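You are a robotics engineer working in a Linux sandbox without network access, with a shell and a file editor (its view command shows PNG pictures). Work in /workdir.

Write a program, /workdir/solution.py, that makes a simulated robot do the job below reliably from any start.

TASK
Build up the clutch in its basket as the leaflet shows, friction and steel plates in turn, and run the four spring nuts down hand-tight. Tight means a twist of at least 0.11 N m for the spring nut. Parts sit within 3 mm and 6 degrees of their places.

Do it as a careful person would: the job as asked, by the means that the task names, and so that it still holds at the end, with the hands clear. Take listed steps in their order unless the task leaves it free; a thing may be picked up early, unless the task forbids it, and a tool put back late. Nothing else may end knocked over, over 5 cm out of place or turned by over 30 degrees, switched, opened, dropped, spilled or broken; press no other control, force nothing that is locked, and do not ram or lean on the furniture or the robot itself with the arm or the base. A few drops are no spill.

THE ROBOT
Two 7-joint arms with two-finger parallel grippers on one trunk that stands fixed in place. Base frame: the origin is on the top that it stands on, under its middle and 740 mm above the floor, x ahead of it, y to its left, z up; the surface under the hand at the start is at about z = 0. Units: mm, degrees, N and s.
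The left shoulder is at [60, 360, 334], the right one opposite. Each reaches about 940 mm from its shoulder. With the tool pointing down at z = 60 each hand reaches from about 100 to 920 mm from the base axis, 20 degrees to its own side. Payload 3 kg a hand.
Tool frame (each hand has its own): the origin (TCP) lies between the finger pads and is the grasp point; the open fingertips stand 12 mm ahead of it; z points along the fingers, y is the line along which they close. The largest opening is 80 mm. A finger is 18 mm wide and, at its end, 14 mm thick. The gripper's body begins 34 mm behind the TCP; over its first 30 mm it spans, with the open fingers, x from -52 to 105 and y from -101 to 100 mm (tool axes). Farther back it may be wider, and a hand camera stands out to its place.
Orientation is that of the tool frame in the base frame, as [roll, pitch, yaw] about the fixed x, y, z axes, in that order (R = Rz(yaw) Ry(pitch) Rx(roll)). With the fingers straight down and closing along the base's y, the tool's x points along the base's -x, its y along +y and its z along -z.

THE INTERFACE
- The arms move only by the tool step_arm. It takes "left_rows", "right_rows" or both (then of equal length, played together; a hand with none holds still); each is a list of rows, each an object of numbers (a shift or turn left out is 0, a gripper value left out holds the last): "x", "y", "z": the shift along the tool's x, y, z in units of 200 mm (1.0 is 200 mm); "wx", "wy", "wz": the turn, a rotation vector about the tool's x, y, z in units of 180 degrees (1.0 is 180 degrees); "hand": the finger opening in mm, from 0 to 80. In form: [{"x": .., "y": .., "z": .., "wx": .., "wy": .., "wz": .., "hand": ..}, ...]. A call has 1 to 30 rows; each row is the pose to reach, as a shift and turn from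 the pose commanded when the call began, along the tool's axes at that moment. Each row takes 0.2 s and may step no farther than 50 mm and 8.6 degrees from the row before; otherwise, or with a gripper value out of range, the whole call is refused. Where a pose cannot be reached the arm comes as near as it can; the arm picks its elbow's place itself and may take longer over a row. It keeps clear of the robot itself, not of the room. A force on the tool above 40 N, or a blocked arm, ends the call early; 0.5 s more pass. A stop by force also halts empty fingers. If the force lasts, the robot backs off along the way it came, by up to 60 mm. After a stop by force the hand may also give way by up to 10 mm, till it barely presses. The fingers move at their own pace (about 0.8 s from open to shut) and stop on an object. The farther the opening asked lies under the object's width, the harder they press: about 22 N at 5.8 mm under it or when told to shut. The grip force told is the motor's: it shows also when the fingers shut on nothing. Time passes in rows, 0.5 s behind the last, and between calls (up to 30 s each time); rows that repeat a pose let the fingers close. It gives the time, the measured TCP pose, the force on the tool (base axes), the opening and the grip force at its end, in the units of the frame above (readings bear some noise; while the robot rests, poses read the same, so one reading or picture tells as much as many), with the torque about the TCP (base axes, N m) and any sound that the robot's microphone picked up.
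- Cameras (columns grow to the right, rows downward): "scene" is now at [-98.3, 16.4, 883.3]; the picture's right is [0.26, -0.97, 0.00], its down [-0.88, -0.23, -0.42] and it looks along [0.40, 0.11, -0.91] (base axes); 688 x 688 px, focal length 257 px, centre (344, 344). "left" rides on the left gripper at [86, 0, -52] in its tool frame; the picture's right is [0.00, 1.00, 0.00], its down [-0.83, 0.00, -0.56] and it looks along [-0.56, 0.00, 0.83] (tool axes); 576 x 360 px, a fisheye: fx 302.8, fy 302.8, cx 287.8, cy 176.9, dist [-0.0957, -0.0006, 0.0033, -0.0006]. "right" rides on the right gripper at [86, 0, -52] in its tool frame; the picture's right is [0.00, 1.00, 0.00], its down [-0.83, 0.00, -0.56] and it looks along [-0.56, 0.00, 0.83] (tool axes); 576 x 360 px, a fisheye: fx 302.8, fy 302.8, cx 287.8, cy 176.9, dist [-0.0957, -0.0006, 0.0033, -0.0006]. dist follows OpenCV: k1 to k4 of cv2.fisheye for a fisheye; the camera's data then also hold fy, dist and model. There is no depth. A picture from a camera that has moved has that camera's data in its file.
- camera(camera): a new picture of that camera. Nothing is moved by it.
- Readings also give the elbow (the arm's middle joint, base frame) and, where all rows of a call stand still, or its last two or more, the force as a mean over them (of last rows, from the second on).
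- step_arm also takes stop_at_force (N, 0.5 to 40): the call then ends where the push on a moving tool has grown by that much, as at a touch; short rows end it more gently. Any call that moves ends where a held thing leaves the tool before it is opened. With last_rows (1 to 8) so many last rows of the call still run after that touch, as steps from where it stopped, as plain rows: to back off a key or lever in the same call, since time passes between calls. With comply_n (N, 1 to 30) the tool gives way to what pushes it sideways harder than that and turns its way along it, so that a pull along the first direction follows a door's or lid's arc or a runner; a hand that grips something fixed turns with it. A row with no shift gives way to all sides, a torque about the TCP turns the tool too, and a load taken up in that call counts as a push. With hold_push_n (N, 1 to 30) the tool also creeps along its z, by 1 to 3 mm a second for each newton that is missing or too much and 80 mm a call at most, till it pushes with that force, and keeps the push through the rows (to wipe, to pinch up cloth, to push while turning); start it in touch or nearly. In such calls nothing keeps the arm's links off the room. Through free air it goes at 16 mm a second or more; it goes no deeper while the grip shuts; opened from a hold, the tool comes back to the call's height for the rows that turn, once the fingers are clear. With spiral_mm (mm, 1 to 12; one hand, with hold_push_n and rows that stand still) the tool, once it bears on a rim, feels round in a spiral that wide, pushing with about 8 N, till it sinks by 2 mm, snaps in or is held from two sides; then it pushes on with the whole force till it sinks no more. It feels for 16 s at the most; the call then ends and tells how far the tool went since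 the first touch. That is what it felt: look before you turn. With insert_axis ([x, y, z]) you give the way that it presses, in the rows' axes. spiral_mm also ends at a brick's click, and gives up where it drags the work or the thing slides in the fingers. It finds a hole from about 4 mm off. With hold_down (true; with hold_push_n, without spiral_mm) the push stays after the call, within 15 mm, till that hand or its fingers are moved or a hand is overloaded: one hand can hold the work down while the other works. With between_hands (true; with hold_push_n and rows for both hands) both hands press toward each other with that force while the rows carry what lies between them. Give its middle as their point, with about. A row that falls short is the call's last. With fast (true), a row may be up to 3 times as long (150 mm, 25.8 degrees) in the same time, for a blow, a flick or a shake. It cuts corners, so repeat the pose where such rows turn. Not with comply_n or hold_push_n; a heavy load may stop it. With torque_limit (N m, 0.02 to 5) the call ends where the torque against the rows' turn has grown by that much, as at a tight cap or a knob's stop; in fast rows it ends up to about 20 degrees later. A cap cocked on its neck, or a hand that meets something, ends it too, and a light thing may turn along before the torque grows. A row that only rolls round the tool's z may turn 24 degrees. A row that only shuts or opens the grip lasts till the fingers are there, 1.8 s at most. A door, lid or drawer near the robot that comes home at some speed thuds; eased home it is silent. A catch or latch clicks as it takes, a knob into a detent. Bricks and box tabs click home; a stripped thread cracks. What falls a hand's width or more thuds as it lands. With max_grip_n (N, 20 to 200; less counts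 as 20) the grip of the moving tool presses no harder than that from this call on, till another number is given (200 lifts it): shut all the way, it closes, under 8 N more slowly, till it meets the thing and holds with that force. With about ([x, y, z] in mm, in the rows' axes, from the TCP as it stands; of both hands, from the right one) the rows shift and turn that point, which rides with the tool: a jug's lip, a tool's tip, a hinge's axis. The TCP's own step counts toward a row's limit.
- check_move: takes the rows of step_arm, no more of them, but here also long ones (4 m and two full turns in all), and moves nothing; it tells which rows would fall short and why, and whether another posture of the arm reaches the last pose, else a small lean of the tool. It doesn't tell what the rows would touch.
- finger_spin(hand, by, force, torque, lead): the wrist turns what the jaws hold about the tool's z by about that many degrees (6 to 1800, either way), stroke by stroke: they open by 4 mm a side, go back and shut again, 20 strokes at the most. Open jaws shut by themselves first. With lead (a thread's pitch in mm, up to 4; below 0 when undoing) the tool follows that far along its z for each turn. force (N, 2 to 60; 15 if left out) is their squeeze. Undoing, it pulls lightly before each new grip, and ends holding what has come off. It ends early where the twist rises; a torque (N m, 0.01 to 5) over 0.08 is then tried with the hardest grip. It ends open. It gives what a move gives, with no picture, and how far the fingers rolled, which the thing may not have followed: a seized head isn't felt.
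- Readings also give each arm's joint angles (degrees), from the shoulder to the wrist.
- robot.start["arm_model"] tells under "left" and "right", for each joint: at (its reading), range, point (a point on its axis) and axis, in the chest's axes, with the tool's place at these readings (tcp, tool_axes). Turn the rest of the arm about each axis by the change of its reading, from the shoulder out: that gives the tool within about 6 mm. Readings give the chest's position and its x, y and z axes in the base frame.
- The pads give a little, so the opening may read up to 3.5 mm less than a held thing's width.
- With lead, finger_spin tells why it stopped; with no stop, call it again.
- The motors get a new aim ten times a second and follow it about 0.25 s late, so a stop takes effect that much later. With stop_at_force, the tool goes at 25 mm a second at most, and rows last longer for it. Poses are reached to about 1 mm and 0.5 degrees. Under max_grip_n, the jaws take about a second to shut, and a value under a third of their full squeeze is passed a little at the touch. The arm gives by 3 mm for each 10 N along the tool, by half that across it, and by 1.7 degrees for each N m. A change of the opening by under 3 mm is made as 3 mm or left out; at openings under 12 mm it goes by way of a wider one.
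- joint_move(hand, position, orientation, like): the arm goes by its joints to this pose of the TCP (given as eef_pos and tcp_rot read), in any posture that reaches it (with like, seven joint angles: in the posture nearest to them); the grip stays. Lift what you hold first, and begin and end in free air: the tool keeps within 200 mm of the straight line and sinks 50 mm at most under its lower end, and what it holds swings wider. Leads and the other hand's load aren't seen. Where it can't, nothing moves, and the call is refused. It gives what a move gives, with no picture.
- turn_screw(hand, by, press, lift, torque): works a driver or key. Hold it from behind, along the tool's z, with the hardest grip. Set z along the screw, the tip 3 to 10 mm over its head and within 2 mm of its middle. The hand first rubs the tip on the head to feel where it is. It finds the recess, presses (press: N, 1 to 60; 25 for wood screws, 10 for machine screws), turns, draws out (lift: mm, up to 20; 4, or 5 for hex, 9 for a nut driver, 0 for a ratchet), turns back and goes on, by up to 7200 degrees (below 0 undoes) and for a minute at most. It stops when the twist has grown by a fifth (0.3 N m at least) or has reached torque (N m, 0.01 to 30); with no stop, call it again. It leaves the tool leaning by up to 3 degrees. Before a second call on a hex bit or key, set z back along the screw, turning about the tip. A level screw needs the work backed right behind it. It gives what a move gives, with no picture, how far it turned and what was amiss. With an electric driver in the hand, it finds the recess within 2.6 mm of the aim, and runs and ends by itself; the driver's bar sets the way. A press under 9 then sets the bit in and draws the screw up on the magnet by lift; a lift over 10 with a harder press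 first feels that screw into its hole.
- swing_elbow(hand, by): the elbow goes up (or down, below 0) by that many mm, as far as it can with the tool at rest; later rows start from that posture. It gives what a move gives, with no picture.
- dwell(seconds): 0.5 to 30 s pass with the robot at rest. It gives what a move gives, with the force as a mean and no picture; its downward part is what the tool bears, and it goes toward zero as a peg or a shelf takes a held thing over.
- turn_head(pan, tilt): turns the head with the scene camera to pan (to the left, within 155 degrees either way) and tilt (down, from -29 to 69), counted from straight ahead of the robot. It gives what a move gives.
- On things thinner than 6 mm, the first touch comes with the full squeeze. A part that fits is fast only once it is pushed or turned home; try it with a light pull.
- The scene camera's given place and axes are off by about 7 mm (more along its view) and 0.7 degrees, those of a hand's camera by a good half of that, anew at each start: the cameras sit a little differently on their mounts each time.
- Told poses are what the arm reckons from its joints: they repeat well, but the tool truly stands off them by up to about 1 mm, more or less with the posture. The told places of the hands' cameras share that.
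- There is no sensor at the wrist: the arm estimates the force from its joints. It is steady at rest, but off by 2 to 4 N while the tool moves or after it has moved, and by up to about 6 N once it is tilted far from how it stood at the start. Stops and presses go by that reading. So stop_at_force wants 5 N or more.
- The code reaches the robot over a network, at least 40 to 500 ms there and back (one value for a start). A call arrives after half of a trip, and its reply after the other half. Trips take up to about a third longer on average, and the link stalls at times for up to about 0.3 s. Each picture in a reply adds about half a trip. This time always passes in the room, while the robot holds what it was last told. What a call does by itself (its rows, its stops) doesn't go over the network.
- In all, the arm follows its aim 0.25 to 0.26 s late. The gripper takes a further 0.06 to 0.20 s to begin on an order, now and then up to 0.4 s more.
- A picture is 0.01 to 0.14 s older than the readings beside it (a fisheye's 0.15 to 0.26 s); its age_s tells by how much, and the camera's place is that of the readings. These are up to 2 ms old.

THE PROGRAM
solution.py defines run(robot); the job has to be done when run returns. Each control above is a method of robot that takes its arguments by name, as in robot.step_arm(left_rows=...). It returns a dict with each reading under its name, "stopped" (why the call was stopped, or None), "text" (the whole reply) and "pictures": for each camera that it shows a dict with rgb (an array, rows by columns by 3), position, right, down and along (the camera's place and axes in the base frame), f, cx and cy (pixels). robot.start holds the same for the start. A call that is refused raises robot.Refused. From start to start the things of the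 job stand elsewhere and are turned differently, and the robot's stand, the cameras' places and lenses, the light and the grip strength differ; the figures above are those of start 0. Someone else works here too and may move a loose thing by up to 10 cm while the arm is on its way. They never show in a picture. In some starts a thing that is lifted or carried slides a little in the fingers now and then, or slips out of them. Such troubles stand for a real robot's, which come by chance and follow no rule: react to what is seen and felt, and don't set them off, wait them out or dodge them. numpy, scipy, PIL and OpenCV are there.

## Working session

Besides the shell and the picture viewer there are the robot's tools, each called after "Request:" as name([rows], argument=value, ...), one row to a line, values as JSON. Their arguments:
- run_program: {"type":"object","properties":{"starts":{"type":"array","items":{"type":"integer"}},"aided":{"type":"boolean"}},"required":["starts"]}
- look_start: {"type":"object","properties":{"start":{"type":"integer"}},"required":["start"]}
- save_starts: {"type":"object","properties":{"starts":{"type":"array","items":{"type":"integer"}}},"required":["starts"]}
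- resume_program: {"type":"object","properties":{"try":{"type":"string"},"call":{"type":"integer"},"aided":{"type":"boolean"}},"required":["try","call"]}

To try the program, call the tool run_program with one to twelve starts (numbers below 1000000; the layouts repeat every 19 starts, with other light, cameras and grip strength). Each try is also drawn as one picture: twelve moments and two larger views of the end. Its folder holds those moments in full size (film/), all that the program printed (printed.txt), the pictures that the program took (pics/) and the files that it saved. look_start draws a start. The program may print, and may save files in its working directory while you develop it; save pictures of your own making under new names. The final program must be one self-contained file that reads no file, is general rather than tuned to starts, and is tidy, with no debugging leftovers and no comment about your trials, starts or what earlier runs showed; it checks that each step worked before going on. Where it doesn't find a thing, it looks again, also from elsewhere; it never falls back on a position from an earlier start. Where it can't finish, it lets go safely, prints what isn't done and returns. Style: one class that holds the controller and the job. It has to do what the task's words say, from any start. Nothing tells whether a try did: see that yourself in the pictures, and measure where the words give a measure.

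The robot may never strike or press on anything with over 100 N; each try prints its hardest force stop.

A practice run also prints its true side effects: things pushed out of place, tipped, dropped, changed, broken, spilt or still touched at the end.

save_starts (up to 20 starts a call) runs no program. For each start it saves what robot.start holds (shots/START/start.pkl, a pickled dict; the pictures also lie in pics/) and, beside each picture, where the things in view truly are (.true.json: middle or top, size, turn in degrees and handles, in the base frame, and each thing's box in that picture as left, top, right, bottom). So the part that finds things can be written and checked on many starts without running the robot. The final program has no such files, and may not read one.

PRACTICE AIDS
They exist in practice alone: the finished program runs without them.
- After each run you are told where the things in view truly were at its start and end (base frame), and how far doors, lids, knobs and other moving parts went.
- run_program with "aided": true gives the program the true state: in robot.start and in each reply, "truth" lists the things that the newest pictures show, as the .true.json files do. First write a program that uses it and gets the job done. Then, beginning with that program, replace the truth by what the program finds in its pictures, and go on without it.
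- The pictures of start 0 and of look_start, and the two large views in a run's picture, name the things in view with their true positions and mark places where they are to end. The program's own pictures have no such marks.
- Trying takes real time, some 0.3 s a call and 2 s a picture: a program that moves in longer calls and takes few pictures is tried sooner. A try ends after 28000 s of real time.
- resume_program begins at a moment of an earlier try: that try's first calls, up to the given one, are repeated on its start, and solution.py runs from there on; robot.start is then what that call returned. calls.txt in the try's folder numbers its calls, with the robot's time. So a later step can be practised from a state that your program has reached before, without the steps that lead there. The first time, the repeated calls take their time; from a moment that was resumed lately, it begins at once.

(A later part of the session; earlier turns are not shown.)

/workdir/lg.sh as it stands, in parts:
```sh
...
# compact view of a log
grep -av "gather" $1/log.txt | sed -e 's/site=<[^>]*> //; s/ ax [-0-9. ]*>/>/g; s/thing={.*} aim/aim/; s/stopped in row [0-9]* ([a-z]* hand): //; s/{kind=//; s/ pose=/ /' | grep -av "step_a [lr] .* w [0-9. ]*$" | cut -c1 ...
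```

Request:
run_program(starts=[96,97,98,99,100,101,102,103,104,105,106,107], aided=true)

```text
start 96: the program ran to its end; ended at 253 s after 136 calls; force stops 0; side effects: none; picture: runs/045_start96/film.png
truly, at the start (base frame, mm): thrust washer middle [340.0, 5.0, 18.0], turned -90.0 degrees; clutch hub middle [243.0, 290.0, 39.0], turned 180.0 degrees; friction plate middle [460.0, 450.0, 18.0], turned -90.0 degrees; steel plate middle [460.0, -30.0, 17.0], turned -90.0 degrees; friction plate middle [460.0, 290.0, 18.0], turned -90.0 degrees; steel plate middle [460.0, -190.0, 17.0], turned -90.0 degrees; friction plate middle [460.0, 130.0, 18.0], turned -90.0 degrees; pressure plate middle [277.0, 512.0, 17.0], turned 95.0 degrees; lifter plate middle [260.0, -5.0, 14.0], turned -90.0 degrees; clutch spring middle [286.0, -305.0, 12.0], turned 36.0 degrees; clutch spring middle [207.0, -145.0, 21.0], turned 162.0 degrees; clutch spring middle [269.0, -207.0, 21.0], turned -47.0 degrees; clutch spring middle [316.0, -125.0, 21.0], turned -178.0 degrees; release bearing middle [355.0, -105.0, 14.0], turned -90.0 degrees; push pin middle [367.0, -164.0, 18.0], turned 18.0 degrees; spring nut middle [276.0, -163.0, 17.0], turned -53.0 degrees
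truly, at the end (base frame, mm): thrust washer middle [377.0, 11.0, 11.0], turned 34.0 degrees; clutch hub middle [243.0, 290.0, 39.0], turned 180.0 degrees; friction plate middle [460.0, 450.0, 18.0], turned -90.0 degrees; steel plate middle [460.0, -30.0, 17.0], turned -90.0 degrees; friction plate middle [460.0, 290.0, 18.0], turned -90.0 degrees; steel plate middle [460.0, -190.0, 17.0], turned -90.0 degrees; friction plate middle [460.0, 130.0, 18.0], turned -90.0 degrees; pressure plate middle [277.0, 512.0, 17.0], turned 95.0 degrees; lifter plate middle [260.0, -5.0, 14.0], turned -90.0 degrees; clutch spring middle [286.0, -305.0, 12.0], turned 36.0 degrees; clutch spring middle [207.0, -145.0, 21.0], turned 162.0 degrees; clutch spring middle [269.0, -207.0, 21.0], turned -47.0 degrees; clutch spring middle [316.0, -125.0, 21.0], turned -178.0 degrees; release bearing middle [377.0, -109.0, 14.0], turned -147.0 degrees; push pin middle [367.0, -164.0, 18.0], turned 18.0 degrees; spring nut middle [276.0, -163.0, 17.0], turned -52.0 degrees

During handling of the above exception, another exception occurred:

Traceback (most recent call last):
  File "/workdir/devrun.py", line 88, in run
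    try: (hook or Dev.run)(j)
         ~~~~~~~~~~~~~~~~~^^^
  File "/workdir/probe9.py", line 48, in hook
    j.run()
    ~~~~~^^
  File "/workdir/clutch.py", line 1499, in run
    self.build()
    ~~~~~~~~~~^^
  File "/workdir/clutch.py", line 1484, in build
    self.work_on(steps[0])
    ~~~~~~~~~~~~^^^^^^^^^^
  File "/workdir/probe9.py", line 44, in work2
    if step.kind not in('spring','nut','bearing','pin'): raise KeyError('given up')
                                                         ^^^^^^^^^^^^^^^^^^^^^^^^^^
KeyError: 'given up'

fitted 0 calls 136 t 253 cpu 33 mem 266

start 97: the program ran to its end; ended at 199 s after 88 calls; force stops 0; side effects: none; picture: runs/045_start97/film.png
truly, at the start (base frame, mm): thrust washer middle [340.0, 5.0, 18.0], turned -90.0 degrees; clutch hub middle [309.0, 289.0, 39.0], turned -153.0 degrees; friction plate middle [460.0, 450.0, 18.0], turned -90.0 degrees; steel plate middle [460.0, -30.0, 17.0], turned -90.0 degrees; friction plate middle [460.0, 290.0, 18.0], turned -90.0 degrees; steel plate middle [460.0, -190.0, 17.0], turned -90.0 degrees; friction plate middle [460.0, 130.0, 18.0], turned -90.0 degrees; pressure plate middle [258.0, 446.0, 17.0], turned 85.0 degrees; lifter plate middle [260.0, -5.0, 14.0], turned -90.0 degrees; clutch spring middle [159.0, -178.0, 12.0], turned -117.0 degrees; clutch spring middle [280.0, -260.0, 21.0], turned -47.0 degrees; clutch spring middle [219.0, -99.0, 21.0], turned 120.0 degrees; release bearing middle [355.0, -91.0, 14.0], turned 105.0 degrees; push pin middle [313.0, -64.0, 18.0], turned 63.0 degrees; clutch leaflet middle [661.0, 143.0, 133.0], turned -92.0 degrees; clutch board middle [370.0, 130.0, 11.0], turned -90.0 degrees
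truly, at the end (base frame, mm): thrust washer middle [380.0, 48.0, 11.0], turned -177.0 degrees; clutch hub middle [309.0, 289.0, 39.0], turned -153.0 degrees; friction plate middle [460.0, 450.0, 18.0], turned -90.0 degrees; steel plate middle [460.0, -30.0, 17.0], turned -90.0 degrees; friction plate middle [460.0, 290.0, 18.0], turned -90.0 degrees; steel plate middle [460.0, -190.0, 17.0], turned -90.0 degrees; friction plate middle [460.0, 130.0, 18.0], turned -90.0 degrees; pressure plate middle [258.0, 446.0, 17.0], turned 85.0 degrees; lifter plate middle [260.0, -5.0, 14.0], turned -90.0 degrees; clutch spring middle [129.0, -99.0, 12.0], turned 153.0 degrees; clutch spring middle [159.0, -178.0, 12.0], turned -117.0 degrees; clutch spring middle [280.0, -260.0, 21.0], turned -47.0 degrees; clutch spring middle [219.0, -99.0, 21.0], turned 120.0 degrees; release bearing middle [355.0, -91.0, 14.0], turned 105.0 degrees; push pin middle [378.0, 209.0, 18.0], turned -28.0 degrees; spring nut middle [46.0, -132.0, 8.0], turned 87.0 degrees

During handling of the above exception, another exception occurred:

Traceback (most recent call last):
  File "/workdir/devrun.py", line 88, in run
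    try: (hook or Dev.run)(j)
         ~~~~~~~~~~~~~~~~~^^^
  File "/workdir/probe9.py", line 48, in hook
    j.run()
    ~~~~~^^
  File "/workdir/clutch.py", line 1499, in run
    self.build()
    ~~~~~~~~~~^^
  File "/workdir/clutch.py", line 1484, in build
    self.work_on(steps[0])
    ~~~~~~~~~~~~^^^^^^^^^^
  File "/workdir/probe9.py", line 44, in work2
    if step.kind not in('spring','nut','bearing','pin'): raise KeyError('given up')
                                                         ^^^^^^^^^^^^^^^^^^^^^^^^^^
KeyError: 'given up'

fitted 0 calls 88 t 199 cpu 26 mem 266

start 98: the program ran to its end; ended at 2682 s after 800 calls; force stops 0; side effects: none; picture: runs/045_start98/film.png
truly, at the start (base frame, mm): thrust washer middle [340.0, 5.0, 18.0], turned -90.0 degrees; clutch hub middle [232.0, 284.0, 39.0], turned 159.0 degrees; friction plate middle [460.0, 450.0, 18.0], turned -90.0 degrees; steel plate middle [460.0, -30.0, 17.0], turned -90.0 degrees; friction plate middle [460.0, 290.0, 18.0], turned -90.0 degrees; steel plate middle [460.0, -190.0, 17.0], turned -90.0 degrees; friction plate middle [460.0, 130.0, 18.0], turned -90.0 degrees; pressure plate middle [238.0, 463.0, 17.0], turned -137.0 degrees; lifter plate middle [260.0, -5.0, 14.0], turned -90.0 degrees; clutch spring middle [226.0, -288.0, 21.0], turned 122.0 degrees; clutch spring middle [173.0, -103.0, 12.0], turned 105.0 degrees; clutch spring middle [90.0, -135.0, 12.0], turned 24.0 degrees; clutch spring middle [215.0, -216.0, 21.0], turned 6.0 degrees; release bearing middle [372.0, -130.0, 14.0], turned 72.0 degrees; push pin middle [327.0, -102.0, 18.0], turned -36.0 degrees; clutch leaflet middle [662.0, 107.0, 133.0], turned -89.0 degrees
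truly, at the end (base frame, mm): clutch hub middle [282.0, 130.0, 75.0], turned 179.0 degrees; friction plate middle [282.0, 130.0, 61.0], turned -91.0 degrees; friction plate middle [282.0, 130.0, 56.0], turned -91.0 degrees; friction plate middle [282.0, 130.0, 51.0], turned -91.0 degrees; pressure plate middle [282.0, 130.0, 70.0], turned 179.0 degrees; lifter plate middle [282.0, 131.0, 95.0], turned -1.0 degrees; clutch spring middle [263.0, 113.0, 78.0], turned -163.0 degrees; clutch spring middle [263.0, 149.0, 78.0], turned -179.0 degrees; clutch spring middle [299.0, 112.0, 78.0], turned 99.0 degrees; clutch spring middle [300.0, 149.0, 78.0], turned 65.0 degrees; release bearing middle [282.0, 132.0, 100.0], turned 170.0 degrees; push pin middle [286.0, 100.0, 74.0], turned 52.0 degrees; spring nut middle [300.0, 111.0, 102.0], turned 56.0 degrees; spring nut middle [301.0, 148.0, 102.0], turned 122.0 degrees; spring nut middle [264.0, 149.0, 102.0], turned 35.0 degrees; spring nut middle [263.0, 112.0, 102.0], turned -105.0 degrees
The clutch is built up and its nuts are tight.
fitted 19 calls 800 t 2682 cpu 155 mem 331

start 99: the program ran to its end; ended at 1998 s after 702 calls; force stops 0; side effects: none; picture: runs/045_start99/film.png
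truly, at the start (base frame, mm): thrust washer middle [340.0, 5.0, 18.0], turned -90.0 degrees; clutch hub middle [272.0, 333.0, 39.0], turned 88.0 degrees; friction plate middle [460.0, 450.0, 18.0], turned -90.0 degrees; steel plate middle [460.0, -30.0, 17.0], turned -90.0 degrees; friction plate middle [460.0, 290.0, 18.0], turned -90.0 degrees; steel plate middle [460.0, -190.0, 17.0], turned -90.0 degrees; friction plate middle [460.0, 130.0, 18.0], turned -90.0 degrees; pressure plate middle [323.0, 498.0, 17.0], turned 92.0 degrees; lifter plate middle [260.0, -5.0, 14.0], turned -90.0 degrees; clutch spring middle [279.0, -191.0, 21.0], turned 172.0 degrees; clutch spring middle [201.0, -92.0, 21.0], turned 58.0 degrees; clutch spring middle [181.0, -243.0, 9.0], turned -90.0 degrees; clutch spring middle [318.0, -308.0, 12.0], turned -13.0 degrees; release bearing middle [355.0, -105.0, 14.0], turned -90.0 degrees; push pin middle [466.0, -110.0, 18.0], turned -131.0 degrees; spring nut middle [249.0, -282.0, 17.0], turned 112.0 degrees
truly, at the end (base frame, mm): friction plate middle [282.0, 131.0, 61.0], turned -89.0 degrees; friction plate middle [282.0, 131.0, 56.0], turned -89.0 degrees; friction plate middle [282.0, 131.0, 51.0], turned -89.0 degrees; pressure plate middle [283.0, 131.0, 70.0], turned 1.0 degrees; lifter plate middle [282.0, 131.0, 95.0], turned 0.0 degrees; release bearing middle [282.0, 132.0, 100.0], turned -98.0 degrees; push pin middle [282.0, 132.0, 105.0], turned -101.0 degrees; spring nut middle [301.0, 112.0, 102.0], turned -122.0 degrees; spring nut middle [264.0, 112.0, 102.0], turned -141.0 degrees; folded work t-shirt middle [554.0, -639.0, 29.0], turned -89.0 degrees; folded work t-shirt middle [571.0, -634.0,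 9.0], turned -91.0 degrees; orange work t-shirt middle [182.0, -643.0, 48.0], its own corners (two of the hem, then the upper outer ends) [[181.0, -515.0, 14.0], [207.0, -651.0, 6.0], [60.0, -540.0, 5.0], [247.0, -564.0, 5.0]], the middle of its top edge [153.0, -772.0, 9.0], 13% lying open
The clutch is built up and its nuts are tight.
fitted 19 calls 702 t 1998 cpu 114 mem 313

start 100: the program ran to its end; ended at 2162 s after 735 calls; force stops 0; side effects: none; picture: runs/045_start100/film.png
truly, at the start (base frame, mm): thrust washer middle [340.0, 5.0, 18.0], turned -90.0 degrees; clutch hub middle [308.0, 290.0, 39.0], turned -109.0 degrees; friction plate middle [460.0, 450.0, 18.0], turned -90.0 degrees; steel plate middle [460.0, -30.0, 17.0], turned -90.0 degrees; friction plate middle [460.0, 290.0, 18.0], turned -90.0 degrees; steel plate middle [460.0, -190.0, 17.0], turned -90.0 degrees; friction plate middle [460.0, 130.0, 18.0], turned -90.0 degrees; pressure plate middle [248.0, 525.0, 17.0], turned 47.0 degrees; lifter plate middle [260.0, -5.0, 14.0], turned -90.0 degrees; clutch spring middle [312.0, -281.0, 21.0], turned 104.0 degrees; clutch spring middle [257.0, -123.0, 21.0], turned -48.0 degrees; clutch spring middle [259.0, -254.0, 21.0], turned -161.0 degrees; clutch spring middle [152.0, -254.0, 12.0], turned -134.0 degrees; release bearing middle [350.0, -46.0, 14.0], turned -6.0 degrees; push pin middle [338.0, -235.0, 18.0], turned 29.0 degrees; spring nut middle [276.0, -318.0, 8.0], turned 170.0 degrees
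truly, at the end (base frame, mm): clutch hub middle [282.0, 130.0, 75.0], turned -92.0 degrees; friction plate middle [282.0, 130.0, 61.0], turned -91.0 degrees; friction plate middle [282.0, 130.0, 56.0], turned -91.0 degrees; friction plate middle [282.0, 130.0, 51.0], turned -91.0 degrees; pressure plate middle [282.0, 130.0, 70.0], turned -1.0 degrees; lifter plate middle [282.0, 131.0, 90.0], turned -2.0 degrees; clutch spring middle [300.0, 149.0, 78.0], turned 163.0 degrees; clutch spring middle [264.0, 150.0, 78.0], turned -4.0 degrees; release bearing middle [281.0, 132.0, 100.0], turned -5.0 degrees; push pin middle [281.0, 132.0, 105.0], turned 42.0 degrees; spring nut middle [263.0, 112.0, 102.0], turned -27.0 degrees; spring nut middle [300.0, 111.0, 102.0], turned -98.0 degrees; spring nut middle [264.0, 149.0, 102.0], turned -135.0 degrees; spring nut middle [301.0, 148.0, 102.0], turned -140.0 degrees; folded work t-shirt middle [554.0, -639.0, 29.0], turned -89.0 degrees; folded work t-shirt middle [571.0, -634.0, 9.0], turned -91.0 degrees
The clutch is built up and its nuts are tight.
fitted 19 calls 735 t 2162 cpu 140 mem 306

start 101: the program ran to its end; ended at 2274 s after 801 calls; force stops 0; side effects: none; picture: runs/045_start101/film.png
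truly, at the start (base frame, mm): thrust washer middle [340.0, 5.0, 18.0], turned -90.0 degrees; clutch hub middle [233.0, 312.0, 39.0], turned 89.0 degrees; friction plate middle [460.0, 450.0, 18.0], turned -90.0 degrees; steel plate middle [460.0, -30.0, 17.0], turned -90.0 degrees; friction plate middle [460.0, 290.0, 18.0], turned -90.0 degrees; steel plate middle [460.0, -190.0, 17.0], turned -90.0 degrees; friction plate middle [460.0, 130.0, 18.0], turned -90.0 degrees; pressure plate middle [262.0, 510.0, 17.0], turned -35.0 degrees; lifter plate middle [260.0, -5.0, 14.0], turned -90.0 degrees; clutch spring middle [259.0, -241.0, 21.0], turned 167.0 degrees; clutch spring middle [296.0, -289.0, 21.0], turned 102.0 degrees; clutch spring middle [131.0, -189.0, 12.0], turned -143.0 degrees; clutch spring middle [201.0, -203.0, 21.0], turned 161.0 degrees; release bearing middle [359.0, -68.0, 14.0], turned -27.0 degrees; push pin middle [338.0, -169.0, 18.0], turned -1.0 degrees; spring nut middle [161.0, -112.0, 8.0], turned -161.0 degrees
truly, at the end (base frame, mm): clutch hub middle [282.0, 130.0, 75.0], turned 88.0 degrees; friction plate middle [282.0, 130.0, 61.0], turned -90.0 degrees; friction plate middle [282.0, 130.0, 56.0], turned -90.0 degrees; friction plate middle [282.0, 130.0, 51.0], turned -90.0 degrees; pressure plate middle [282.0, 130.0, 70.0], turned -91.0 degrees; lifter plate middle [281.0, 131.0, 90.0], turned -2.0 degrees; clutch spring middle [300.0, 148.0, 78.0], turned 168.0 degrees; clutch spring middle [263.0, 149.0, 78.0], turned -37.0 degrees; release bearing middle [282.0, 128.0, 100.0], turned 75.0 degrees; push pin middle [283.0, 128.0, 105.0], turned -50.0 degrees; spring nut middle [301.0, 148.0, 102.0], turned -143.0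 degrees; spring nut middle [322.0, 61.0, 35.0], turned 84.0 degrees; spring nut middle [264.0, 149.0, 102.0], turned -108.0 degrees; spring nut middle [263.0, 112.0, 102.0], turned 108.0 degrees; folded work t-shirt middle [554.0, -639.0, 29.0], turned -89.0 degrees; folded work t-shirt middle [571.0, -634.0, 9.0], turned -91.0 degrees
The clutch is built up and its nuts are tight.
fitted 19 calls 801 t 2274 cpu 154 mem 304

start 102: the program ran to its end; ended at 1856 s after 656 calls; force stops 0; side effects: none; picture: runs/045_start102/film.png
truly, at the start (base frame, mm): thrust washer middle [290.0, 5.0, 18.0], turned -90.0 degrees; clutch hub middle [232.0, 295.0, 39.0], turned -90.0 degrees; friction plate middle [410.0, 450.0, 18.0], turned -90.0 degrees; steel plate middle [410.0, -30.0, 17.0], turned -90.0 degrees; friction plate middle [410.0, 290.0, 18.0], turned -90.0 degrees; steel plate middle [410.0, -190.0, 17.0], turned -90.0 degrees; friction plate middle [410.0, 130.0, 18.0], turned -90.0 degrees; pressure plate middle [265.0, 451.0, 17.0], turned 0.0 degrees; lifter plate middle [210.0, -5.0, 14.0], turned -90.0 degrees; clutch spring middle [107.0, -97.0, 12.0], turned 65.0 degrees; clutch spring middle [199.0, -136.0, 21.0], turned -17.0 degrees; clutch spring middle [241.0, -167.0, 21.0], turned -136.0 degrees; clutch spring middle [140.0, -196.0, 12.0], turned -175.0 degrees; release bearing middle [293.0, -122.0, 14.0], turned -36.0 degrees; push pin middle [221.0, -67.0, 18.0], turned -166.0 degrees; spring nut middle [99.0, -171.0, 8.0], turned -146.0 degrees
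truly, at the end (base frame, mm): friction plate middle [232.0, 130.0, 61.0], turned -89.0 degrees; pressure plate middle [231.0, 130.0, 70.0], turned -90.0 degrees; lifter plate middle [231.0, 131.0, 90.0], turned 90.0 degrees; release bearing middle [231.0, 129.0, 100.0], turned 11.0 degrees; push pin middle [231.0, 129.0, 105.0], turned -166.0 degrees; spring nut middle [213.0, 111.0, 102.0], turned -79.0 degrees; spring nut middle [129.0, -243.0, 8.0], turned 90.0 degrees; spring nut middle [250.0, 148.0, 102.0], turned 18.0 degrees; spring nut middle [213.0, 148.0, 102.0], turned 93.0 degrees; folded work t-shirt middle [504.0, -639.0, 29.0], turned -89.0 degrees; folded work t-shirt middle [521.0, -634.0, 9.0], turned -91.0 degrees
The clutch is built up and its nuts are tight.
fitted 19 calls 656 t 1856 cpu 115 mem 289

start 103: the program ran to its end; ended at 2016 s after 749 calls; force stops 0; side effects: none; picture: runs/045_start103/film.png
truly, at the start (base frame, mm): thrust washer middle [340.0, 5.0, 18.0], turned -90.0 degrees; clutch hub middle [241.0, 279.0, 39.0], turned -83.0 degrees; friction plate middle [460.0, 450.0, 18.0], turned -90.0 degrees; steel plate middle [460.0, -30.0, 17.0], turned -90.0 degrees; friction plate middle [460.0, 290.0, 18.0], turned -90.0 degrees; steel plate middle [460.0, -190.0, 17.0], turned -90.0 degrees; friction plate middle [460.0, 130.0, 18.0], turned -90.0 degrees; pressure plate middle [307.0, 470.0, 17.0], turned -55.0 degrees; lifter plate middle [260.0, -5.0, 14.0], turned -90.0 degrees; clutch spring middle [317.0, -186.0, 21.0], turned -94.0 degrees; clutch spring middle [306.0, -117.0, 21.0], turned 99.0 degrees; clutch spring middle [129.0, -261.0, 12.0], turned -86.0 degrees; clutch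 spring middle [250.0, -103.0, 21.0], turned 29.0 degrees; release bearing middle [355.0, -105.0, 14.0], turned -90.0 degrees; push pin middle [472.0, -109.0, 18.0], turned 14.0 degrees; spring nut middle [129.0, -143.0, 8.0], turned -174.0 degrees
truly, at the end (base frame, mm): clutch hub middle [282.0, 130.0, 75.0], turned -91.0 degrees; friction plate middle [282.0, 130.0, 61.0], turned -90.0 degrees; friction plate middle [282.0, 130.0, 56.0], turned -90.0 degrees; friction plate middle [282.0, 130.0, 51.0], turned -91.0 degrees; pressure plate middle [282.0, 131.0, 70.0], turned -91.0 degrees; lifter plate middle [281.0, 130.0, 95.0], turned -91.0 degrees; clutch spring middle [300.0, 149.0, 78.0], turned -35.0 degrees; clutch spring middle [264.0, 149.0, 78.0], turned 17.0 degrees; release bearing middle [281.0, 130.0, 100.0], turned -77.0 degrees; push pin middle [281.0, 131.0, 105.0], turned -42.0 degrees; spring nut middle [313.0, 124.0, 74.0], turned -123.0 degrees; spring nut middle [301.0, 148.0, 102.0], turned -44.0 degrees; spring nut middle [263.0, 112.0, 102.0], turned 40.0 degrees; spring nut middle [264.0, 149.0, 102.0], turned -70.0 degrees; folded work t-shirt middle [554.0, -639.0, 29.0], turned -89.0 degrees; folded work t-shirt middle [571.0, -634.0, 9.0], turned -91.0 degrees
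The clutch is built up and its nuts are tight.
fitted 19 calls 749 t 2016 cpu 119 mem 299

start 104: the program ran to its end; ended at 2576 s after 723 calls; force stops 0; side effects: none; picture: runs/045_start104/film.png
truly, at the start (base frame, mm): thrust washer middle [340.0, 5.0, 18.0], turned -90.0 degrees; clutch hub middle [265.0, 290.0, 39.0], turned 58.0 degrees; friction plate middle [460.0, 450.0, 18.0], turned -90.0 degrees; steel plate middle [460.0, -30.0, 17.0], turned -90.0 degrees; friction plate middle [460.0, 290.0, 18.0], turned -90.0 degrees; steel plate middle [460.0, -190.0, 17.0], turned -90.0 degrees; friction plate middle [460.0, 130.0, 18.0], turned -90.0 degrees; pressure plate middle [278.0, 540.0, 17.0], turned -7.0 degrees; lifter plate middle [260.0, -5.0, 14.0], turned -90.0 degrees; clutch spring middle [229.0, -231.0, 21.0], turned -85.0 degrees; clutch spring middle [177.0, -83.0, 9.0], turned -91.0 degrees; clutch spring middle [258.0, -280.0, 21.0], turned 10.0 degrees; clutch spring middle [218.0, -161.0, 21.0], turned -91.0 degrees; release bearing middle [326.0, -88.0, 14.0], turned -117.0 degrees; push pin middle [328.0, -155.0, 18.0], turned -35.0 degrees; spring nut middle [280.0, -190.0, 17.0], turned 78.0 degrees
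truly, at the end (base frame, mm): clutch hub middle [282.0, 131.0, 75.0], turned 90.0 degrees; friction plate middle [282.0, 131.0, 61.0], turned -89.0 degrees; friction plate middle [282.0, 130.0, 56.0], turned -89.0 degrees; pressure plate middle [282.0, 131.0, 70.0], turned -89.0 degrees; lifter plate middle [282.0, 131.0, 95.0], turned 0.0 degrees; clutch spring middle [300.0, 149.0, 78.0], turned -24.0 degrees; clutch spring middle [301.0, 112.0, 78.0], turned 65.0 degrees; clutch spring middle [263.0, 149.0, 78.0], turned 26.0 degrees; clutch spring middle [264.0, 113.0, 78.0], turned -31.0 degrees; release bearing middle [297.0, 90.0, 71.0], turned -76.0 degrees; push pin middle [328.0, -155.0, 18.0], turned -35.0 degrees; spring nut middle [301.0, 149.0, 102.0], turned 147.0 degrees; spring nut middle [260.0, 87.0, 74.0], turned -105.0 degrees; spring nut middle [264.0, 149.0, 102.0], turned 51.0 degrees; spring nut middle [264.0, 112.0, 102.0], turned -1.0 degrees; clutch basket middle [282.0, 130.0, 40.0], turned -90.0 degrees
^^^^^^^^^^^^^^^^^^^^^^^^^^^
RuntimeError: too many goes

During handling of the above exception, another exception occurred:

Traceback (most recent call last):
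  File "/workdir/devrun.py", line 88, in run
    try: (hook or Dev.run)(j)
         ~~~~~~~~~~~~~~~~~^^^
  File "/workdir/probe9.py", line 48, in hook
    j.run()
    ~~~~~^^
  File "/workdir/clutch.py", line 1499, in run
    self.build()
    ~~~~~~~~~~^^
  File "/workdir/clutch.py", line 1484, in build
    self.work_on(steps[0])
    ~~~~~~~~~~~~^^^^^^^^^^
  File "/workdir/probe9.py", line 46, in work2
    if step.kind=='bearing': raise KeyError('given up')
                             ^^^^^^^^^^^^^^^^^^^^^^^^^^
KeyError: 'given up'

fitted 18 calls 723 t 2575 cpu 159 mem 290

start 105: the program ran to its end; ended at 2366 s after 836 calls; force stops 0; side effects: none; picture: runs/045_start105/film.png
truly, at the start (base frame, mm): thrust washer middle [340.0, 5.0, 18.0], turned -90.0 degrees; clutch hub middle [238.0, 286.0, 39.0], turned 103.0 degrees; friction plate middle [460.0, 450.0, 18.0], turned -90.0 degrees; steel plate middle [460.0, -30.0, 17.0], turned -90.0 degrees; friction plate middle [460.0, 290.0, 18.0], turned -90.0 degrees; steel plate middle [460.0, -190.0, 17.0], turned -90.0 degrees; friction plate middle [460.0, 130.0, 18.0], turned -90.0 degrees; pressure plate middle [266.0, 536.0, 17.0], turned -80.0 degrees; lifter plate middle [260.0, -5.0, 14.0], turned -90.0 degrees; clutch spring middle [240.0, -164.0, 21.0], turned -16.0 degrees; clutch spring middle [293.0, -98.0, 21.0], turned -45.0 degrees; clutch spring middle [166.0, -237.0, 12.0], turned 21.0 degrees; clutch spring middle [134.0, -195.0, 12.0], turned -172.0 degrees; release bearing middle [370.0, -165.0, 14.0], turned 73.0 degrees; push pin middle [319.0, -46.0, 18.0], turned 31.0 degrees; spring nut middle [215.0, -282.0, 17.0], turned 24.0 degrees
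truly, at the end (base frame, mm): clutch hub middle [283.0, 130.0, 76.0], turned 88.0 degrees; friction plate middle [283.0, 131.0, 61.0], turned -90.0 degrees; friction plate middle [282.0, 131.0, 56.0], turned -90.0 degrees; friction plate middle [283.0, 130.0, 51.0], turned -90.0 degrees; pressure plate middle [283.0, 131.0, 70.0], turned 179.0 degrees; lifter plate middle [282.0, 131.0, 95.0], turned -2.0 degrees; clutch spring middle [301.0, 149.0, 78.0], turned 35.0 degrees; clutch spring middle [264.0, 113.0, 78.0], turned 54.0 degrees; clutch spring middle [264.0, 150.0, 78.0], turned 96.0 degrees; clutch spring middle [300.0, 112.0, 78.0], turned 57.0 degrees; release bearing middle [298.0, 79.0, 74.0], turned -102.0 degrees; push pin middle [320.0, -46.0, 18.0], turned 30.0 degrees; spring nut middle [335.0, 184.0, 35.0], turned -89.0 degrees; spring nut middle [302.0, 148.0, 102.0], turned 177.0 degrees; spring nut middle [264.0, 113.0, 102.0], turned 85.0 degrees; spring nut middle [265.0, 149.0, 102.0], turned -161.0 degrees
^^^^^^^^^^^^^^^^^^^^^^^^^^^
RuntimeError: too many goes

During handling of the above exception, another exception occurred:

Traceback (most recent call last):
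  File "/workdir/devrun.py", line 88, in run
    try: (hook or Dev.run)(j)
         ~~~~~~~~~~~~~~~~~^^^
  File "/workdir/probe9.py", line 48, in hook
    j.run()
    ~~~~~^^
  File "/workdir/clutch.py", line 1499, in run
    self.build()
    ~~~~~~~~~~^^
  File "/workdir/clutch.py", line 1484, in build
    self.work_on(steps[0])
    ~~~~~~~~~~~~^^^^^^^^^^
  File "/workdir/probe9.py", line 46, in work2
    if step.kind=='bearing': raise KeyError('given up')
                             ^^^^^^^^^^^^^^^^^^^^^^^^^^
KeyError: 'given up'

fitted 18 calls 836 t 2366 cpu 157 mem 308

start 106: the program ran to its end; ended at 2444 s after 754 calls; force stops 0; side effects: none; picture: runs/045_start106/film.png
truly, at the start (base frame, mm): thrust washer middle [340.0, 5.0, 18.0], turned -90.0 degrees; clutch hub middle [256.0, 296.0, 39.0], turned 45.0 degrees; friction plate middle [460.0, 450.0, 18.0], turned -90.0 degrees; steel plate middle [460.0, -30.0, 17.0], turned -90.0 degrees; friction plate middle [460.0, 290.0, 18.0], turned -90.0 degrees; steel plate middle [460.0, -190.0, 17.0], turned -90.0 degrees; friction plate middle [460.0, 130.0, 18.0], turned -90.0 degrees; pressure plate middle [252.0, 491.0, 17.0], turned 149.0 degrees; lifter plate middle [260.0, -5.0, 14.0], turned -90.0 degrees; clutch spring middle [247.0, -130.0, 21.0], turned 149.0 degrees; clutch spring middle [214.0, -315.0, 9.0], turned 1.0 degrees; clutch spring middle [179.0, -175.0, 9.0], turned -90.0 degrees; clutch spring middle [258.0, -306.0, 12.0], turned -140.0 degrees; release bearing middle [351.0, -127.0, 14.0], turned 149.0 degrees; push pin middle [353.0, -71.0, 18.0], turned 178.0 degrees; spring nut middle [304.0, -307.0, 8.0], turned -179.0 degrees
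truly, at the end (base frame, mm): clutch hub middle [282.0, 130.0, 75.0], turned -1.0 degrees; friction plate middle [282.0, 130.0, 61.0], turned -90.0 degrees; friction plate middle [282.0, 130.0, 56.0], turned -89.0 degrees; friction plate middle [282.0, 130.0, 51.0], turned -90.0 degrees; pressure plate middle [282.0, 131.0, 70.0], turned 90.0 degrees; lifter plate middle [281.0, 131.0, 95.0], turned -1.0 degrees; clutch spring middle [300.0, 149.0, 78.0], turned -150.0 degrees; clutch spring middle [263.0, 113.0, 78.0], turned -65.0 degrees; release bearing middle [295.0, 90.0, 71.0], turned -91.0 degrees; push pin middle [353.0, -71.0, 18.0], turned 178.0 degrees; spring nut middle [264.0, 149.0, 102.0], turned -35.0 degrees; spring nut middle [276.0, 100.0, 74.0], turned 106.0 degrees; spring nut middle [301.0, 148.0, 102.0], turned -55.0 degrees; spring nut middle [263.0, 112.0, 102.0], turned 23.0 degrees; clutch basket middle [282.0, 130.0, 40.0], turned -90.0 degrees; clutch board middle [370.0, 130.0, 11.0], turned -90.0 degrees
^^^^^^^^^^^^^^^^^^^^^^^^^^^
RuntimeError: too many goes

During handling of the above exception, another exception occurred:

Traceback (most recent call last):
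  File "/workdir/devrun.py", line 88, in run
    try: (hook or Dev.run)(j)
         ~~~~~~~~~~~~~~~~~^^^
  File "/workdir/probe9.py", line 48, in hook
    j.run()
    ~~~~~^^
  File "/workdir/clutch.py", line 1499, in run
    self.build()
    ~~~~~~~~~~^^
  File "/workdir/clutch.py", line 1484, in build
    self.work_on(steps[0])
    ~~~~~~~~~~~~^^^^^^^^^^
  File "/workdir/probe9.py", line 46, in work2
    if step.kind=='bearing': raise KeyError('given up')
                             ^^^^^^^^^^^^^^^^^^^^^^^^^^
KeyError: 'given up'

fitted 18 calls 754 t 2443 cpu 161 mem 315

start 107: the program ran to its end; ended at 2171 s after 700 calls; force stops 0; side effects: none; picture: runs/045_start107/film.png
truly, at the start (base frame, mm): thrust washer middle [340.0, 5.0, 18.0], turned -90.0 degrees; clutch hub middle [236.0, 336.0, 39.0], turned 100.0 degrees; friction plate middle [460.0, 450.0, 18.0], turned -90.0 degrees; steel plate middle [460.0, -30.0, 17.0], turned -90.0 degrees; friction plate middle [460.0, 290.0, 18.0], turned -90.0 degrees; steel plate middle [460.0, -190.0, 17.0], turned -90.0 degrees; friction plate middle [460.0, 130.0, 18.0], turned -90.0 degrees; pressure plate middle [222.0, 516.0, 17.0], turned 52.0 degrees; lifter plate middle [260.0, -5.0, 14.0], turned -90.0 degrees; clutch spring middle [274.0, -112.0, 21.0], turned -90.0 degrees; clutch spring middle [269.0, -168.0, 21.0], turned 135.0 degrees; clutch spring middle [159.0, -224.0, 12.0], turned 114.0 degrees; clutch spring middle [55.0, -239.0, 12.0], turned 168.0 degrees; release bearing middle [372.0, -113.0, 14.0], turned 171.0 degrees; push pin middle [336.0, -64.0, 18.0], turned 45.0 degrees; spring nut middle [316.0, -199.0, 17.0], turned -122.0 degrees
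truly, at the end (base frame, mm): clutch hub middle [282.0, 130.0, 75.0], turned 89.0 degrees; friction plate middle [282.0, 130.0, 61.0], turned -91.0 degrees; friction plate middle [282.0, 131.0, 56.0], turned -91.0 degrees; friction plate middle [282.0, 130.0, 51.0], turned -91.0 degrees; pressure plate middle [282.0, 131.0, 70.0], turned -1.0 degrees; lifter plate middle [282.0, 131.0, 95.0], turned -1.0 degrees; clutch spring middle [300.0, 149.0, 78.0], turned -170.0 degrees; clutch spring middle [264.0, 150.0, 78.0], turned -127.0 degrees; clutch spring middle [300.0, 112.0, 78.0], turned 7.0 degrees; release bearing middle [281.0, 132.0, 100.0], turned -174.0 degrees; push pin middle [283.0, 91.0, 74.0], turned 180.0 degrees; spring nut middle [301.0, 148.0, 102.0], turned -56.0 degrees; spring nut middle [263.0, 112.0, 102.0], turned 154.0 degrees; spring nut middle [262.0, 94.0, 74.0], turned 44.0 degrees; spring nut middle [264.0, 149.0, 102.0], turned -8.0 degrees; folded work t-shirt middle [554.0, -639.0, 29.0], turned -89.0 degrees
The clutch is built up and its nuts are tight.
fitted 19 calls 700 t 2171 cpu 180 mem 332
```

```bash
cd /workdir; for s in 96 97 98 99 100 101 102 103 104 105 106 107; do echo "--- $s"; grep -a "^FORCED\|^SEEK\|^GIVE\|^== step" runs/045_start$s/log.txt | awk '/^== step/{k=$3; n[k]++; if(n[k]>1) printf "(again %s) ",k; next} {print}' | sed 's/ ax [-0-9. ]*>/>/; s/yaw [-0-9.]* //' | cut -c1-200; done
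```

```text
--- 96
FORCED washer d=83
SEEK washer 0.53 <319.02 13.68 13.67 lean 13.1> [] WRONG
(again 1) (again 1) (again 1) (again 1) (again 1) (again 1) GIVE UP washer too many goes
--- 97
FORCED washer d=79
SEEK washer 0.64 <328.71 28.01 14.95 lean 14.0> [([329.0, 29.0, 15.0], 111.0, 166)] RIGHT
(again 1) (again 1) (again 1) GIVE UP washer no washer can be taken
--- 98
(again 8) (again 8) FORCED pressure plate d=100
SEEK pressure plate 0.50 <301.15 235.58 46.94 lean 36.3> [([303.0, 235.0, 48.0], 180.0, 36)] RIGHT
(again 8) FORCED spring d=93
SEEK spring 0.49 <227.54 48.86 20.28 lean 0.3> [([228.0, 49.0, 21.0], 123.0, 0)] RIGHT
(again 11) FORCED nut d=31
SEEK nut 0.36 <287.8 82.6 72.4 tilt 1.6> [([289.0, 82.0, 74.0], -178.0, 180)] RIGHT
(again 14) (again 14) (again 14) (again 14) (again 14) (again 15) (again 15) (again 16) (again 17) (again 17) FORCED pin d=48
SEEK pin 0.51 <280.75 131.41 95.35 lean 8.1> [([298.0, 96.0, 75.0], -23.0, 2)] WRONG
SEEK2 0.33 <297.38 95.82 74.43 lean 4.9>
(again 19) (again 19) SEEK pin 0.53 <280.89 131.01 95.53 lean 7.5> [([298.0, 96.0, 75.0], -23.0, 0)] WRONG
SEEK2 0.35 <297.24 95.46 74.98 lean 1.9>
(again 19) SEEK pin 0.44 <280.15 131.16 95.59 lean 11.8> [([298.0, 96.0, 75.0], -20.0, 0)] WRONG
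SEEK2 0.38 <296.97 95.75 74.58 lean 1.2>
(again 19) SEEK pin 0.46 <279.96 131.52 95.58 lean 12.2> [([268.0, 86.0, 74.0], 179.0, 90)] WRONG
SEEK2 0.31 <267.27 85.53 73.29 lean 92.2>
(again 19) SEEK pin 0.54 <280.77 131.40 95.77 lean 8.4> [([286.0, 100.0, 74.0], 52.0, 90)] WRONG
SEEK2 0.20 <287.07 102.55 73.37 lean 96.3>
GIVE UP pin no pin can be taken
--- 99
FORCED pressure plate d=65
SEEK pressure plate 0.55 <354.68 230.06 28.69 lean 12.3> [([355.0, 229.0, 29.0], 17.0, 13)] RIGHT
(again 8) FORCED spring d=70
SEEK spring 0.23 <324.67 46.84 26.08 lean 60.5> [] NONE
(again 9) (again 11) (again 11) (again 11) (again 12) (again 12) (again 14) (again 15) (again 15) (again 16) (again 17) FORCED nut d=66
SEEK nut 0.16 <295.48 69.91 69.18 lean 88.2> [] NONE
(again 17) (again 17) (again 17) FORCED bearing d=103
SEEK bearing 0.34 <329.86 42.67 13.21 lean 8.0> [([331.0, 41.0, 14.0], -86.0, 0)] RIGHT
(again 18) 
--- 100
SEEK hub 0.40 <297.76 253.33 47.23 lean 9.8> [([298.0, 254.0, 47.0], -103.0, 10)] RIGHT
(again 2) (again 8) FORCED pressure plate d=92
SEEK pressure plate 0.48 <300.26 219.70 52.85 lean 44.4> [([301.0, 221.0, 53.0], -1.0, 44)] RIGHT
(again 8) (again 8) (again 12) (again 12) FORCED spring d=73
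(again 12) (again 12) (again 12) FORCED lifter d=48
SEEK lifter 0.21 <283.98 196.32 37.27 lean 79.9> [([270.0, 10.0, 14.0], -37.0, 180)] WRONG
SEEK lifter 0.14 <206.35 133.16 22.98 lean 80.3> [([270.0, 10.0, 14.0], -37.0, 180)] WRONG
(again 13) SEEK lifter 0.15 <323.77 9.43 37.42 lean 53.8> [([270.0, 10.0, 14.0], -37.0, 180)] WRONG
(again 14) (again 15) (again 16) (again 16) (again 16) FORCED nut d=28
(again 16) (again 17) (again 17) 
--- 101
(again 8) FORCED spring d=100
SEEK spring 0.50 <303.58 38.90 17.58 lean 89.7> [([304.0, 38.0, 18.0], 135.0, 90)] RIGHT
(again 10) (again 10) (again 11) (again 12) FORCED lifter d=54
SEEK lifter 0.14 <209.95 115.95 31.35 lean 74.7> [([262.0, 0.0, 14.0], -52.0, 180)] WRONG
SEEK lifter 0.15 <209.34 126.22 31.29 lean 69.8> [([262.0, 0.0, 14.0], -52.0, 180)] WRONG
(again 13) SEEK lifter 0.28 <202.05 130.70 16.19 lean 78.9> [([262.0, 0.0, 14.0], -52.0, 180)] WRONG
(again 14) (again 15) FORCED nut d=88
SEEK nut 0.58 <322.25 62.06 34.30 lean 1.9> [] WRONG
SEEK nut 0.62 <321.89 62.09 34.31 lean 4.1> [] WRONG
(again 15) (again 15) (again 16) (again 16) (again 16) (again 17) (again 17) (again 17) (again 17) (again 17) (again 17) GIVE UP nut too many goes
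FORCED pin d=72
SEEK pin 0.46 <322.63 61.71 34.09 lean 4.0> [] WRONG
(again 19) (again 19) 
--- 102
(again 7) (again 8) (again 9) FORCED spring d=38
SEEK spring 0.32 <174.39 190.68 23.07 lean 99.8> [] WRONG
(again 9) (again 9) (again 10) (again 11) (again 12) (again 12) FORCED lifter d=72
SEEK lifter 0.15 <159.29 128.63 33.71 lean 68.7> [([224.0, 14.0, 14.0], 45.0, 180)] WRONG
SEEK lifter 0.15 <232.00 199.13 34.36 lean 72.2> [([224.0, 14.0, 14.0], 45.0, 180)] WRONG
(again 13) SEEK lifter 0.16 <364.37 111.14 36.91 lean 68.6> [([224.0, 14.0, 14.0], 45.0, 180)] WRONG
(again 13) (again 15) (again 16) GIVE UP nut no nut can be taken
FORCED bearing d=49
SEEK bearing 0.37 <251.35 84.18 73.30 lean 16.0> [([252.0, 84.0, 73.0], 40.0, 166)] RIGHT
(again 18) 
--- 103
(again 2) (again 8) (again 9) FORCED spring d=50
SEEK spring 0.43 <299.97 95.12 74.08 lean 89.0> [([301.0, 95.0, 75.0], 63.0, 90)] RIGHT
(again 11) (again 11) (again 11) (again 11) (again 12) (again 12) (again 12) FORCED lifter d=43
SEEK lifter 0.41 <285.09 37.27 22.71 lean 19.6> [([287.0, 37.0, 24.0], -88.0, 20)] RIGHT
(again 13) (again 14) FORCED nut d=40
SEEK nut 0.19 <283.83 130.44 101.93 lean 60.6> [([317.0, 125.0, 74.0], -122.0, 0)] WRONG
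SEEK2 0.35 <315.71 125.34 72.52 lean 0.2>
(again 14) (again 14) (again 14) (again 15) (again 16) (again 16) (again 16) (again 16) GIVE UP nut no nut is to be found
FORCED pin d=94
(again 19) 
--- 104
FORCED spring d=92
(again 9) (again 11) (again 12) FORCED spring d=80
SEEK spring 0.23 <333.61 46.40 27.04 lean 55.7> [] NONE
(again 12) (again 14) (again 15) (again 16) FORCED nut d=42
SEEK nut 0.30 <260.72 84.52 73.28 lean 89.9> [] WRONG
SEEK nut 0.25 <260.56 84.83 73.59 lean 86.0> [] NONE
(again 16) (again 16) GIVE UP nut no nut is to be found
FORCED bearing d=35
SEEK bearing 0.42 <297.90 90.64 70.18 lean 1.8> [([297.0, 90.0, 71.0], -82.0, 0)] RIGHT
(again 18) (again 18) SEEK bearing 0.41 <297.90 90.53 69.94 lean 1.0> [([297.0, 90.0, 71.0], -82.0, 0)] RIGHT
(again 18) SEEK bearing 0.45 <297.81 90.71 69.98 lean 0.6> [([297.0, 90.0, 71.0], -82.0, 0)] RIGHT
(again 18) SEEK bearing 0.50 <297.77 90.57 70.03 lean 1.6> [([297.0, 90.0, 71.0], -83.0, 0)] RIGHT
(again 18) SEEK bearing 0.42 <297.58 90.50 70.08 lean 0.8> [([297.0, 90.0, 71.0], -83.0, 0)] RIGHT
(again 18) SEEK bearing 0.41 <297.45 90.60 69.99 lean 2.8> [([297.0, 90.0, 71.0], -83.0, 0)] RIGHT
GIVE UP bearing too many goes
--- 105
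(again 8) (again 8) (again 8) FORCED spring d=76
SEEK spring 0.40 <283.5 47.0 20.3 tilt 6.3> [([282.0, 48.0, 21.0], -5.0, 0)] RIGHT
(again 10) (again 10) (again 11) FORCED spring d=104
SEEK spring 0.27 <328.15 45.96 26.02 lean 118.3> [] WRONG
SEEK spring 0.23 <333.38 45.92 26.59 lean 56.5> [] NONE
(again 11) (again 11) (again 12) (again 14) FORCED nut d=33
SEEK nut 0.33 <325.68 138.54 74.32 lean 90.4> [([325.0, 139.0, 74.0], -105.0, 90)] RIGHT
(again 14) (again 14) (again 14) (again 15) (again 16) (again 17) (again 17) FORCED nut d=66
SEEK nut 0.51 <335.54 183.63 34.18 lean 1.6> [([335.0, 183.0, 35.0], -89.0, 0)] RIGHT
(again 17) GIVE UP nut no nut can be taken
FORCED bearing d=57
SEEK bearing 0.36 <298.39 81.23 73.85 lean 17.8> [([298.0, 81.0, 74.0], -103.0, 164)] RIGHT
(again 18) (again 18) (again 18) SEEK bearing 0.36 <299.31 81.39 74.01 lean 18.1> [([299.0, 82.0, 74.0], -102.0, 164)] RIGHT
(again 18) SEEK bearing 0.42 <299.63 80.54 73.94 lean 18.6> [([299.0, 81.0, 74.0], -102.0, 163)] RIGHT
(again 18) SEEK bearing 0.41 <299.04 79.44 74.02 lean 18.2> [([298.0, 79.0, 74.0], -102.0, 162)] RIGHT
(again 18) GIVE UP bearing too many goes
--- 106
(again 8) (again 11) (again 12) (again 12) (again 12) FORCED spring d=104
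SEEK spring 0.43 <374.2 81.0 20.5 tilt 0.9> [] WRONG
SEEK spring 0.46 <374.1 81.0 20.8 tilt 1.1> [] WRONG
(again 12) SEEK spring 0.50 <374.1 81.0 20.9 tilt 0.8> [] WRONG
(again 14) (again 15) FORCED nut d=28
(again 15) (again 15) (again 16) (again 16) FORCED nut d=35
SEEK nut 0.34 <293.60 120.10 106.36 lean 14.4> [([295.0, 120.0, 107.0], 4.0, 15)] RIGHT
(again 16) GIVE UP nut no nut can be taken
FORCED bearing d=62
SEEK bearing 0.39 <297.12 89.70 70.15 lean 1.9> [([298.0, 90.0, 71.0], -84.0, 180)] RIGHT
(again 18) (again 18) SEEK bearing 0.42 <297.37 89.80 70.22 lean 0.7> [([298.0, 90.0, 71.0], -84.0, 180)] RIGHT
(again 18) SEEK bearing 0.41 <297.23 89.91 70.28 lean 2.3> [([298.0, 90.0, 71.0], -84.0, 180)] RIGHT
(again 18) SEEK bearing 0.44 <297.20 89.94 69.96 lean 1.2> [([298.0, 90.0, 71.0], -84.0, 180)] RIGHT
(again 18) SEEK bearing 0.40 <299.02 89.47 71.61 lean 6.3> [([300.0, 89.0, 72.0], -89.0, 174)] RIGHT
(again 18) SEEK bearing 0.41 <295.53 88.91 70.06 lean 3.9> [([297.0, 89.0, 71.0], -93.0, 180)] RIGHT
GIVE UP bearing too many goes
--- 107
(again 2) (again 8) FORCED spring d=77
SEEK spring 0.46 <316.49 63.04 39.17 lean 0.7> [([317.0, 63.0, 39.0], 178.0, 0)] RIGHT
(again 9) (again 11) (again 12) FORCED spring d=63
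SEEK spring 0.21 <332.76 45.58 27.94 lean 53.2> [] NONE
SEEK spring 0.22 <331.60 45.37 27.46 lean 126.2> [] NONE
(again 12) SEEK spring 0.21 <332.45 45.44 27.75 lean 125.7> [] NONE
FORCED nut d=65
(again 14) (again 15) (again 16) GIVE UP nut no nut can be taken
FORCED pin d=64
SEEK pin 0.48 <281.51 131.69 96.61 lean 6.8> [([292.0, 91.0, 74.0], 179.0, 90)] WRONG
SEEK2 0.30 <291.49 91.40 74.90 lean 94.5>
(again 19) (again 19) SEEK pin 0.46 <281.29 131.92 96.29 lean 6.5> [([289.0, 91.0, 74.0], 180.0, 90)] WRONG
SEEK2 0.34 <288.80 91.55 74.50 lean 94.4>
(again 19) SEEK pin 0.48 <281.29 132.21 96.38 lean 8.4> [([287.0, 91.0, 74.0], 180.0, 90)] WRONG
SEEK2 0.32 <287.37 91.58 74.32 lean 94.7>
(again 19) SEEK pin 0.44 <281.12 132.07 96.71 lean 6.8> [([289.0, 91.0, 74.0], 180.0, 90)] WRONG
SEEK2 0.30 <288.32 91.67 74.87 lean 94.5>
(again 19) SEEK pin 0.46 <281.74 131.80 96.55 lean 7.6> [([286.0, 91.0, 74.0], 180.0, 90)] WRONG
SEEK2 0.26 <286.33 91.65 74.98 lean 95.0>
(again 19) SEEK pin 0.45 <281.57 131.98 96.65 lean 6.8> [([286.0, 91.0, 74.0], 180.0, 90)] WRONG
SEEK2 0.29 <286.10 91.73 75.10 lean 94.8>
GIVE UP pin too many goes
```

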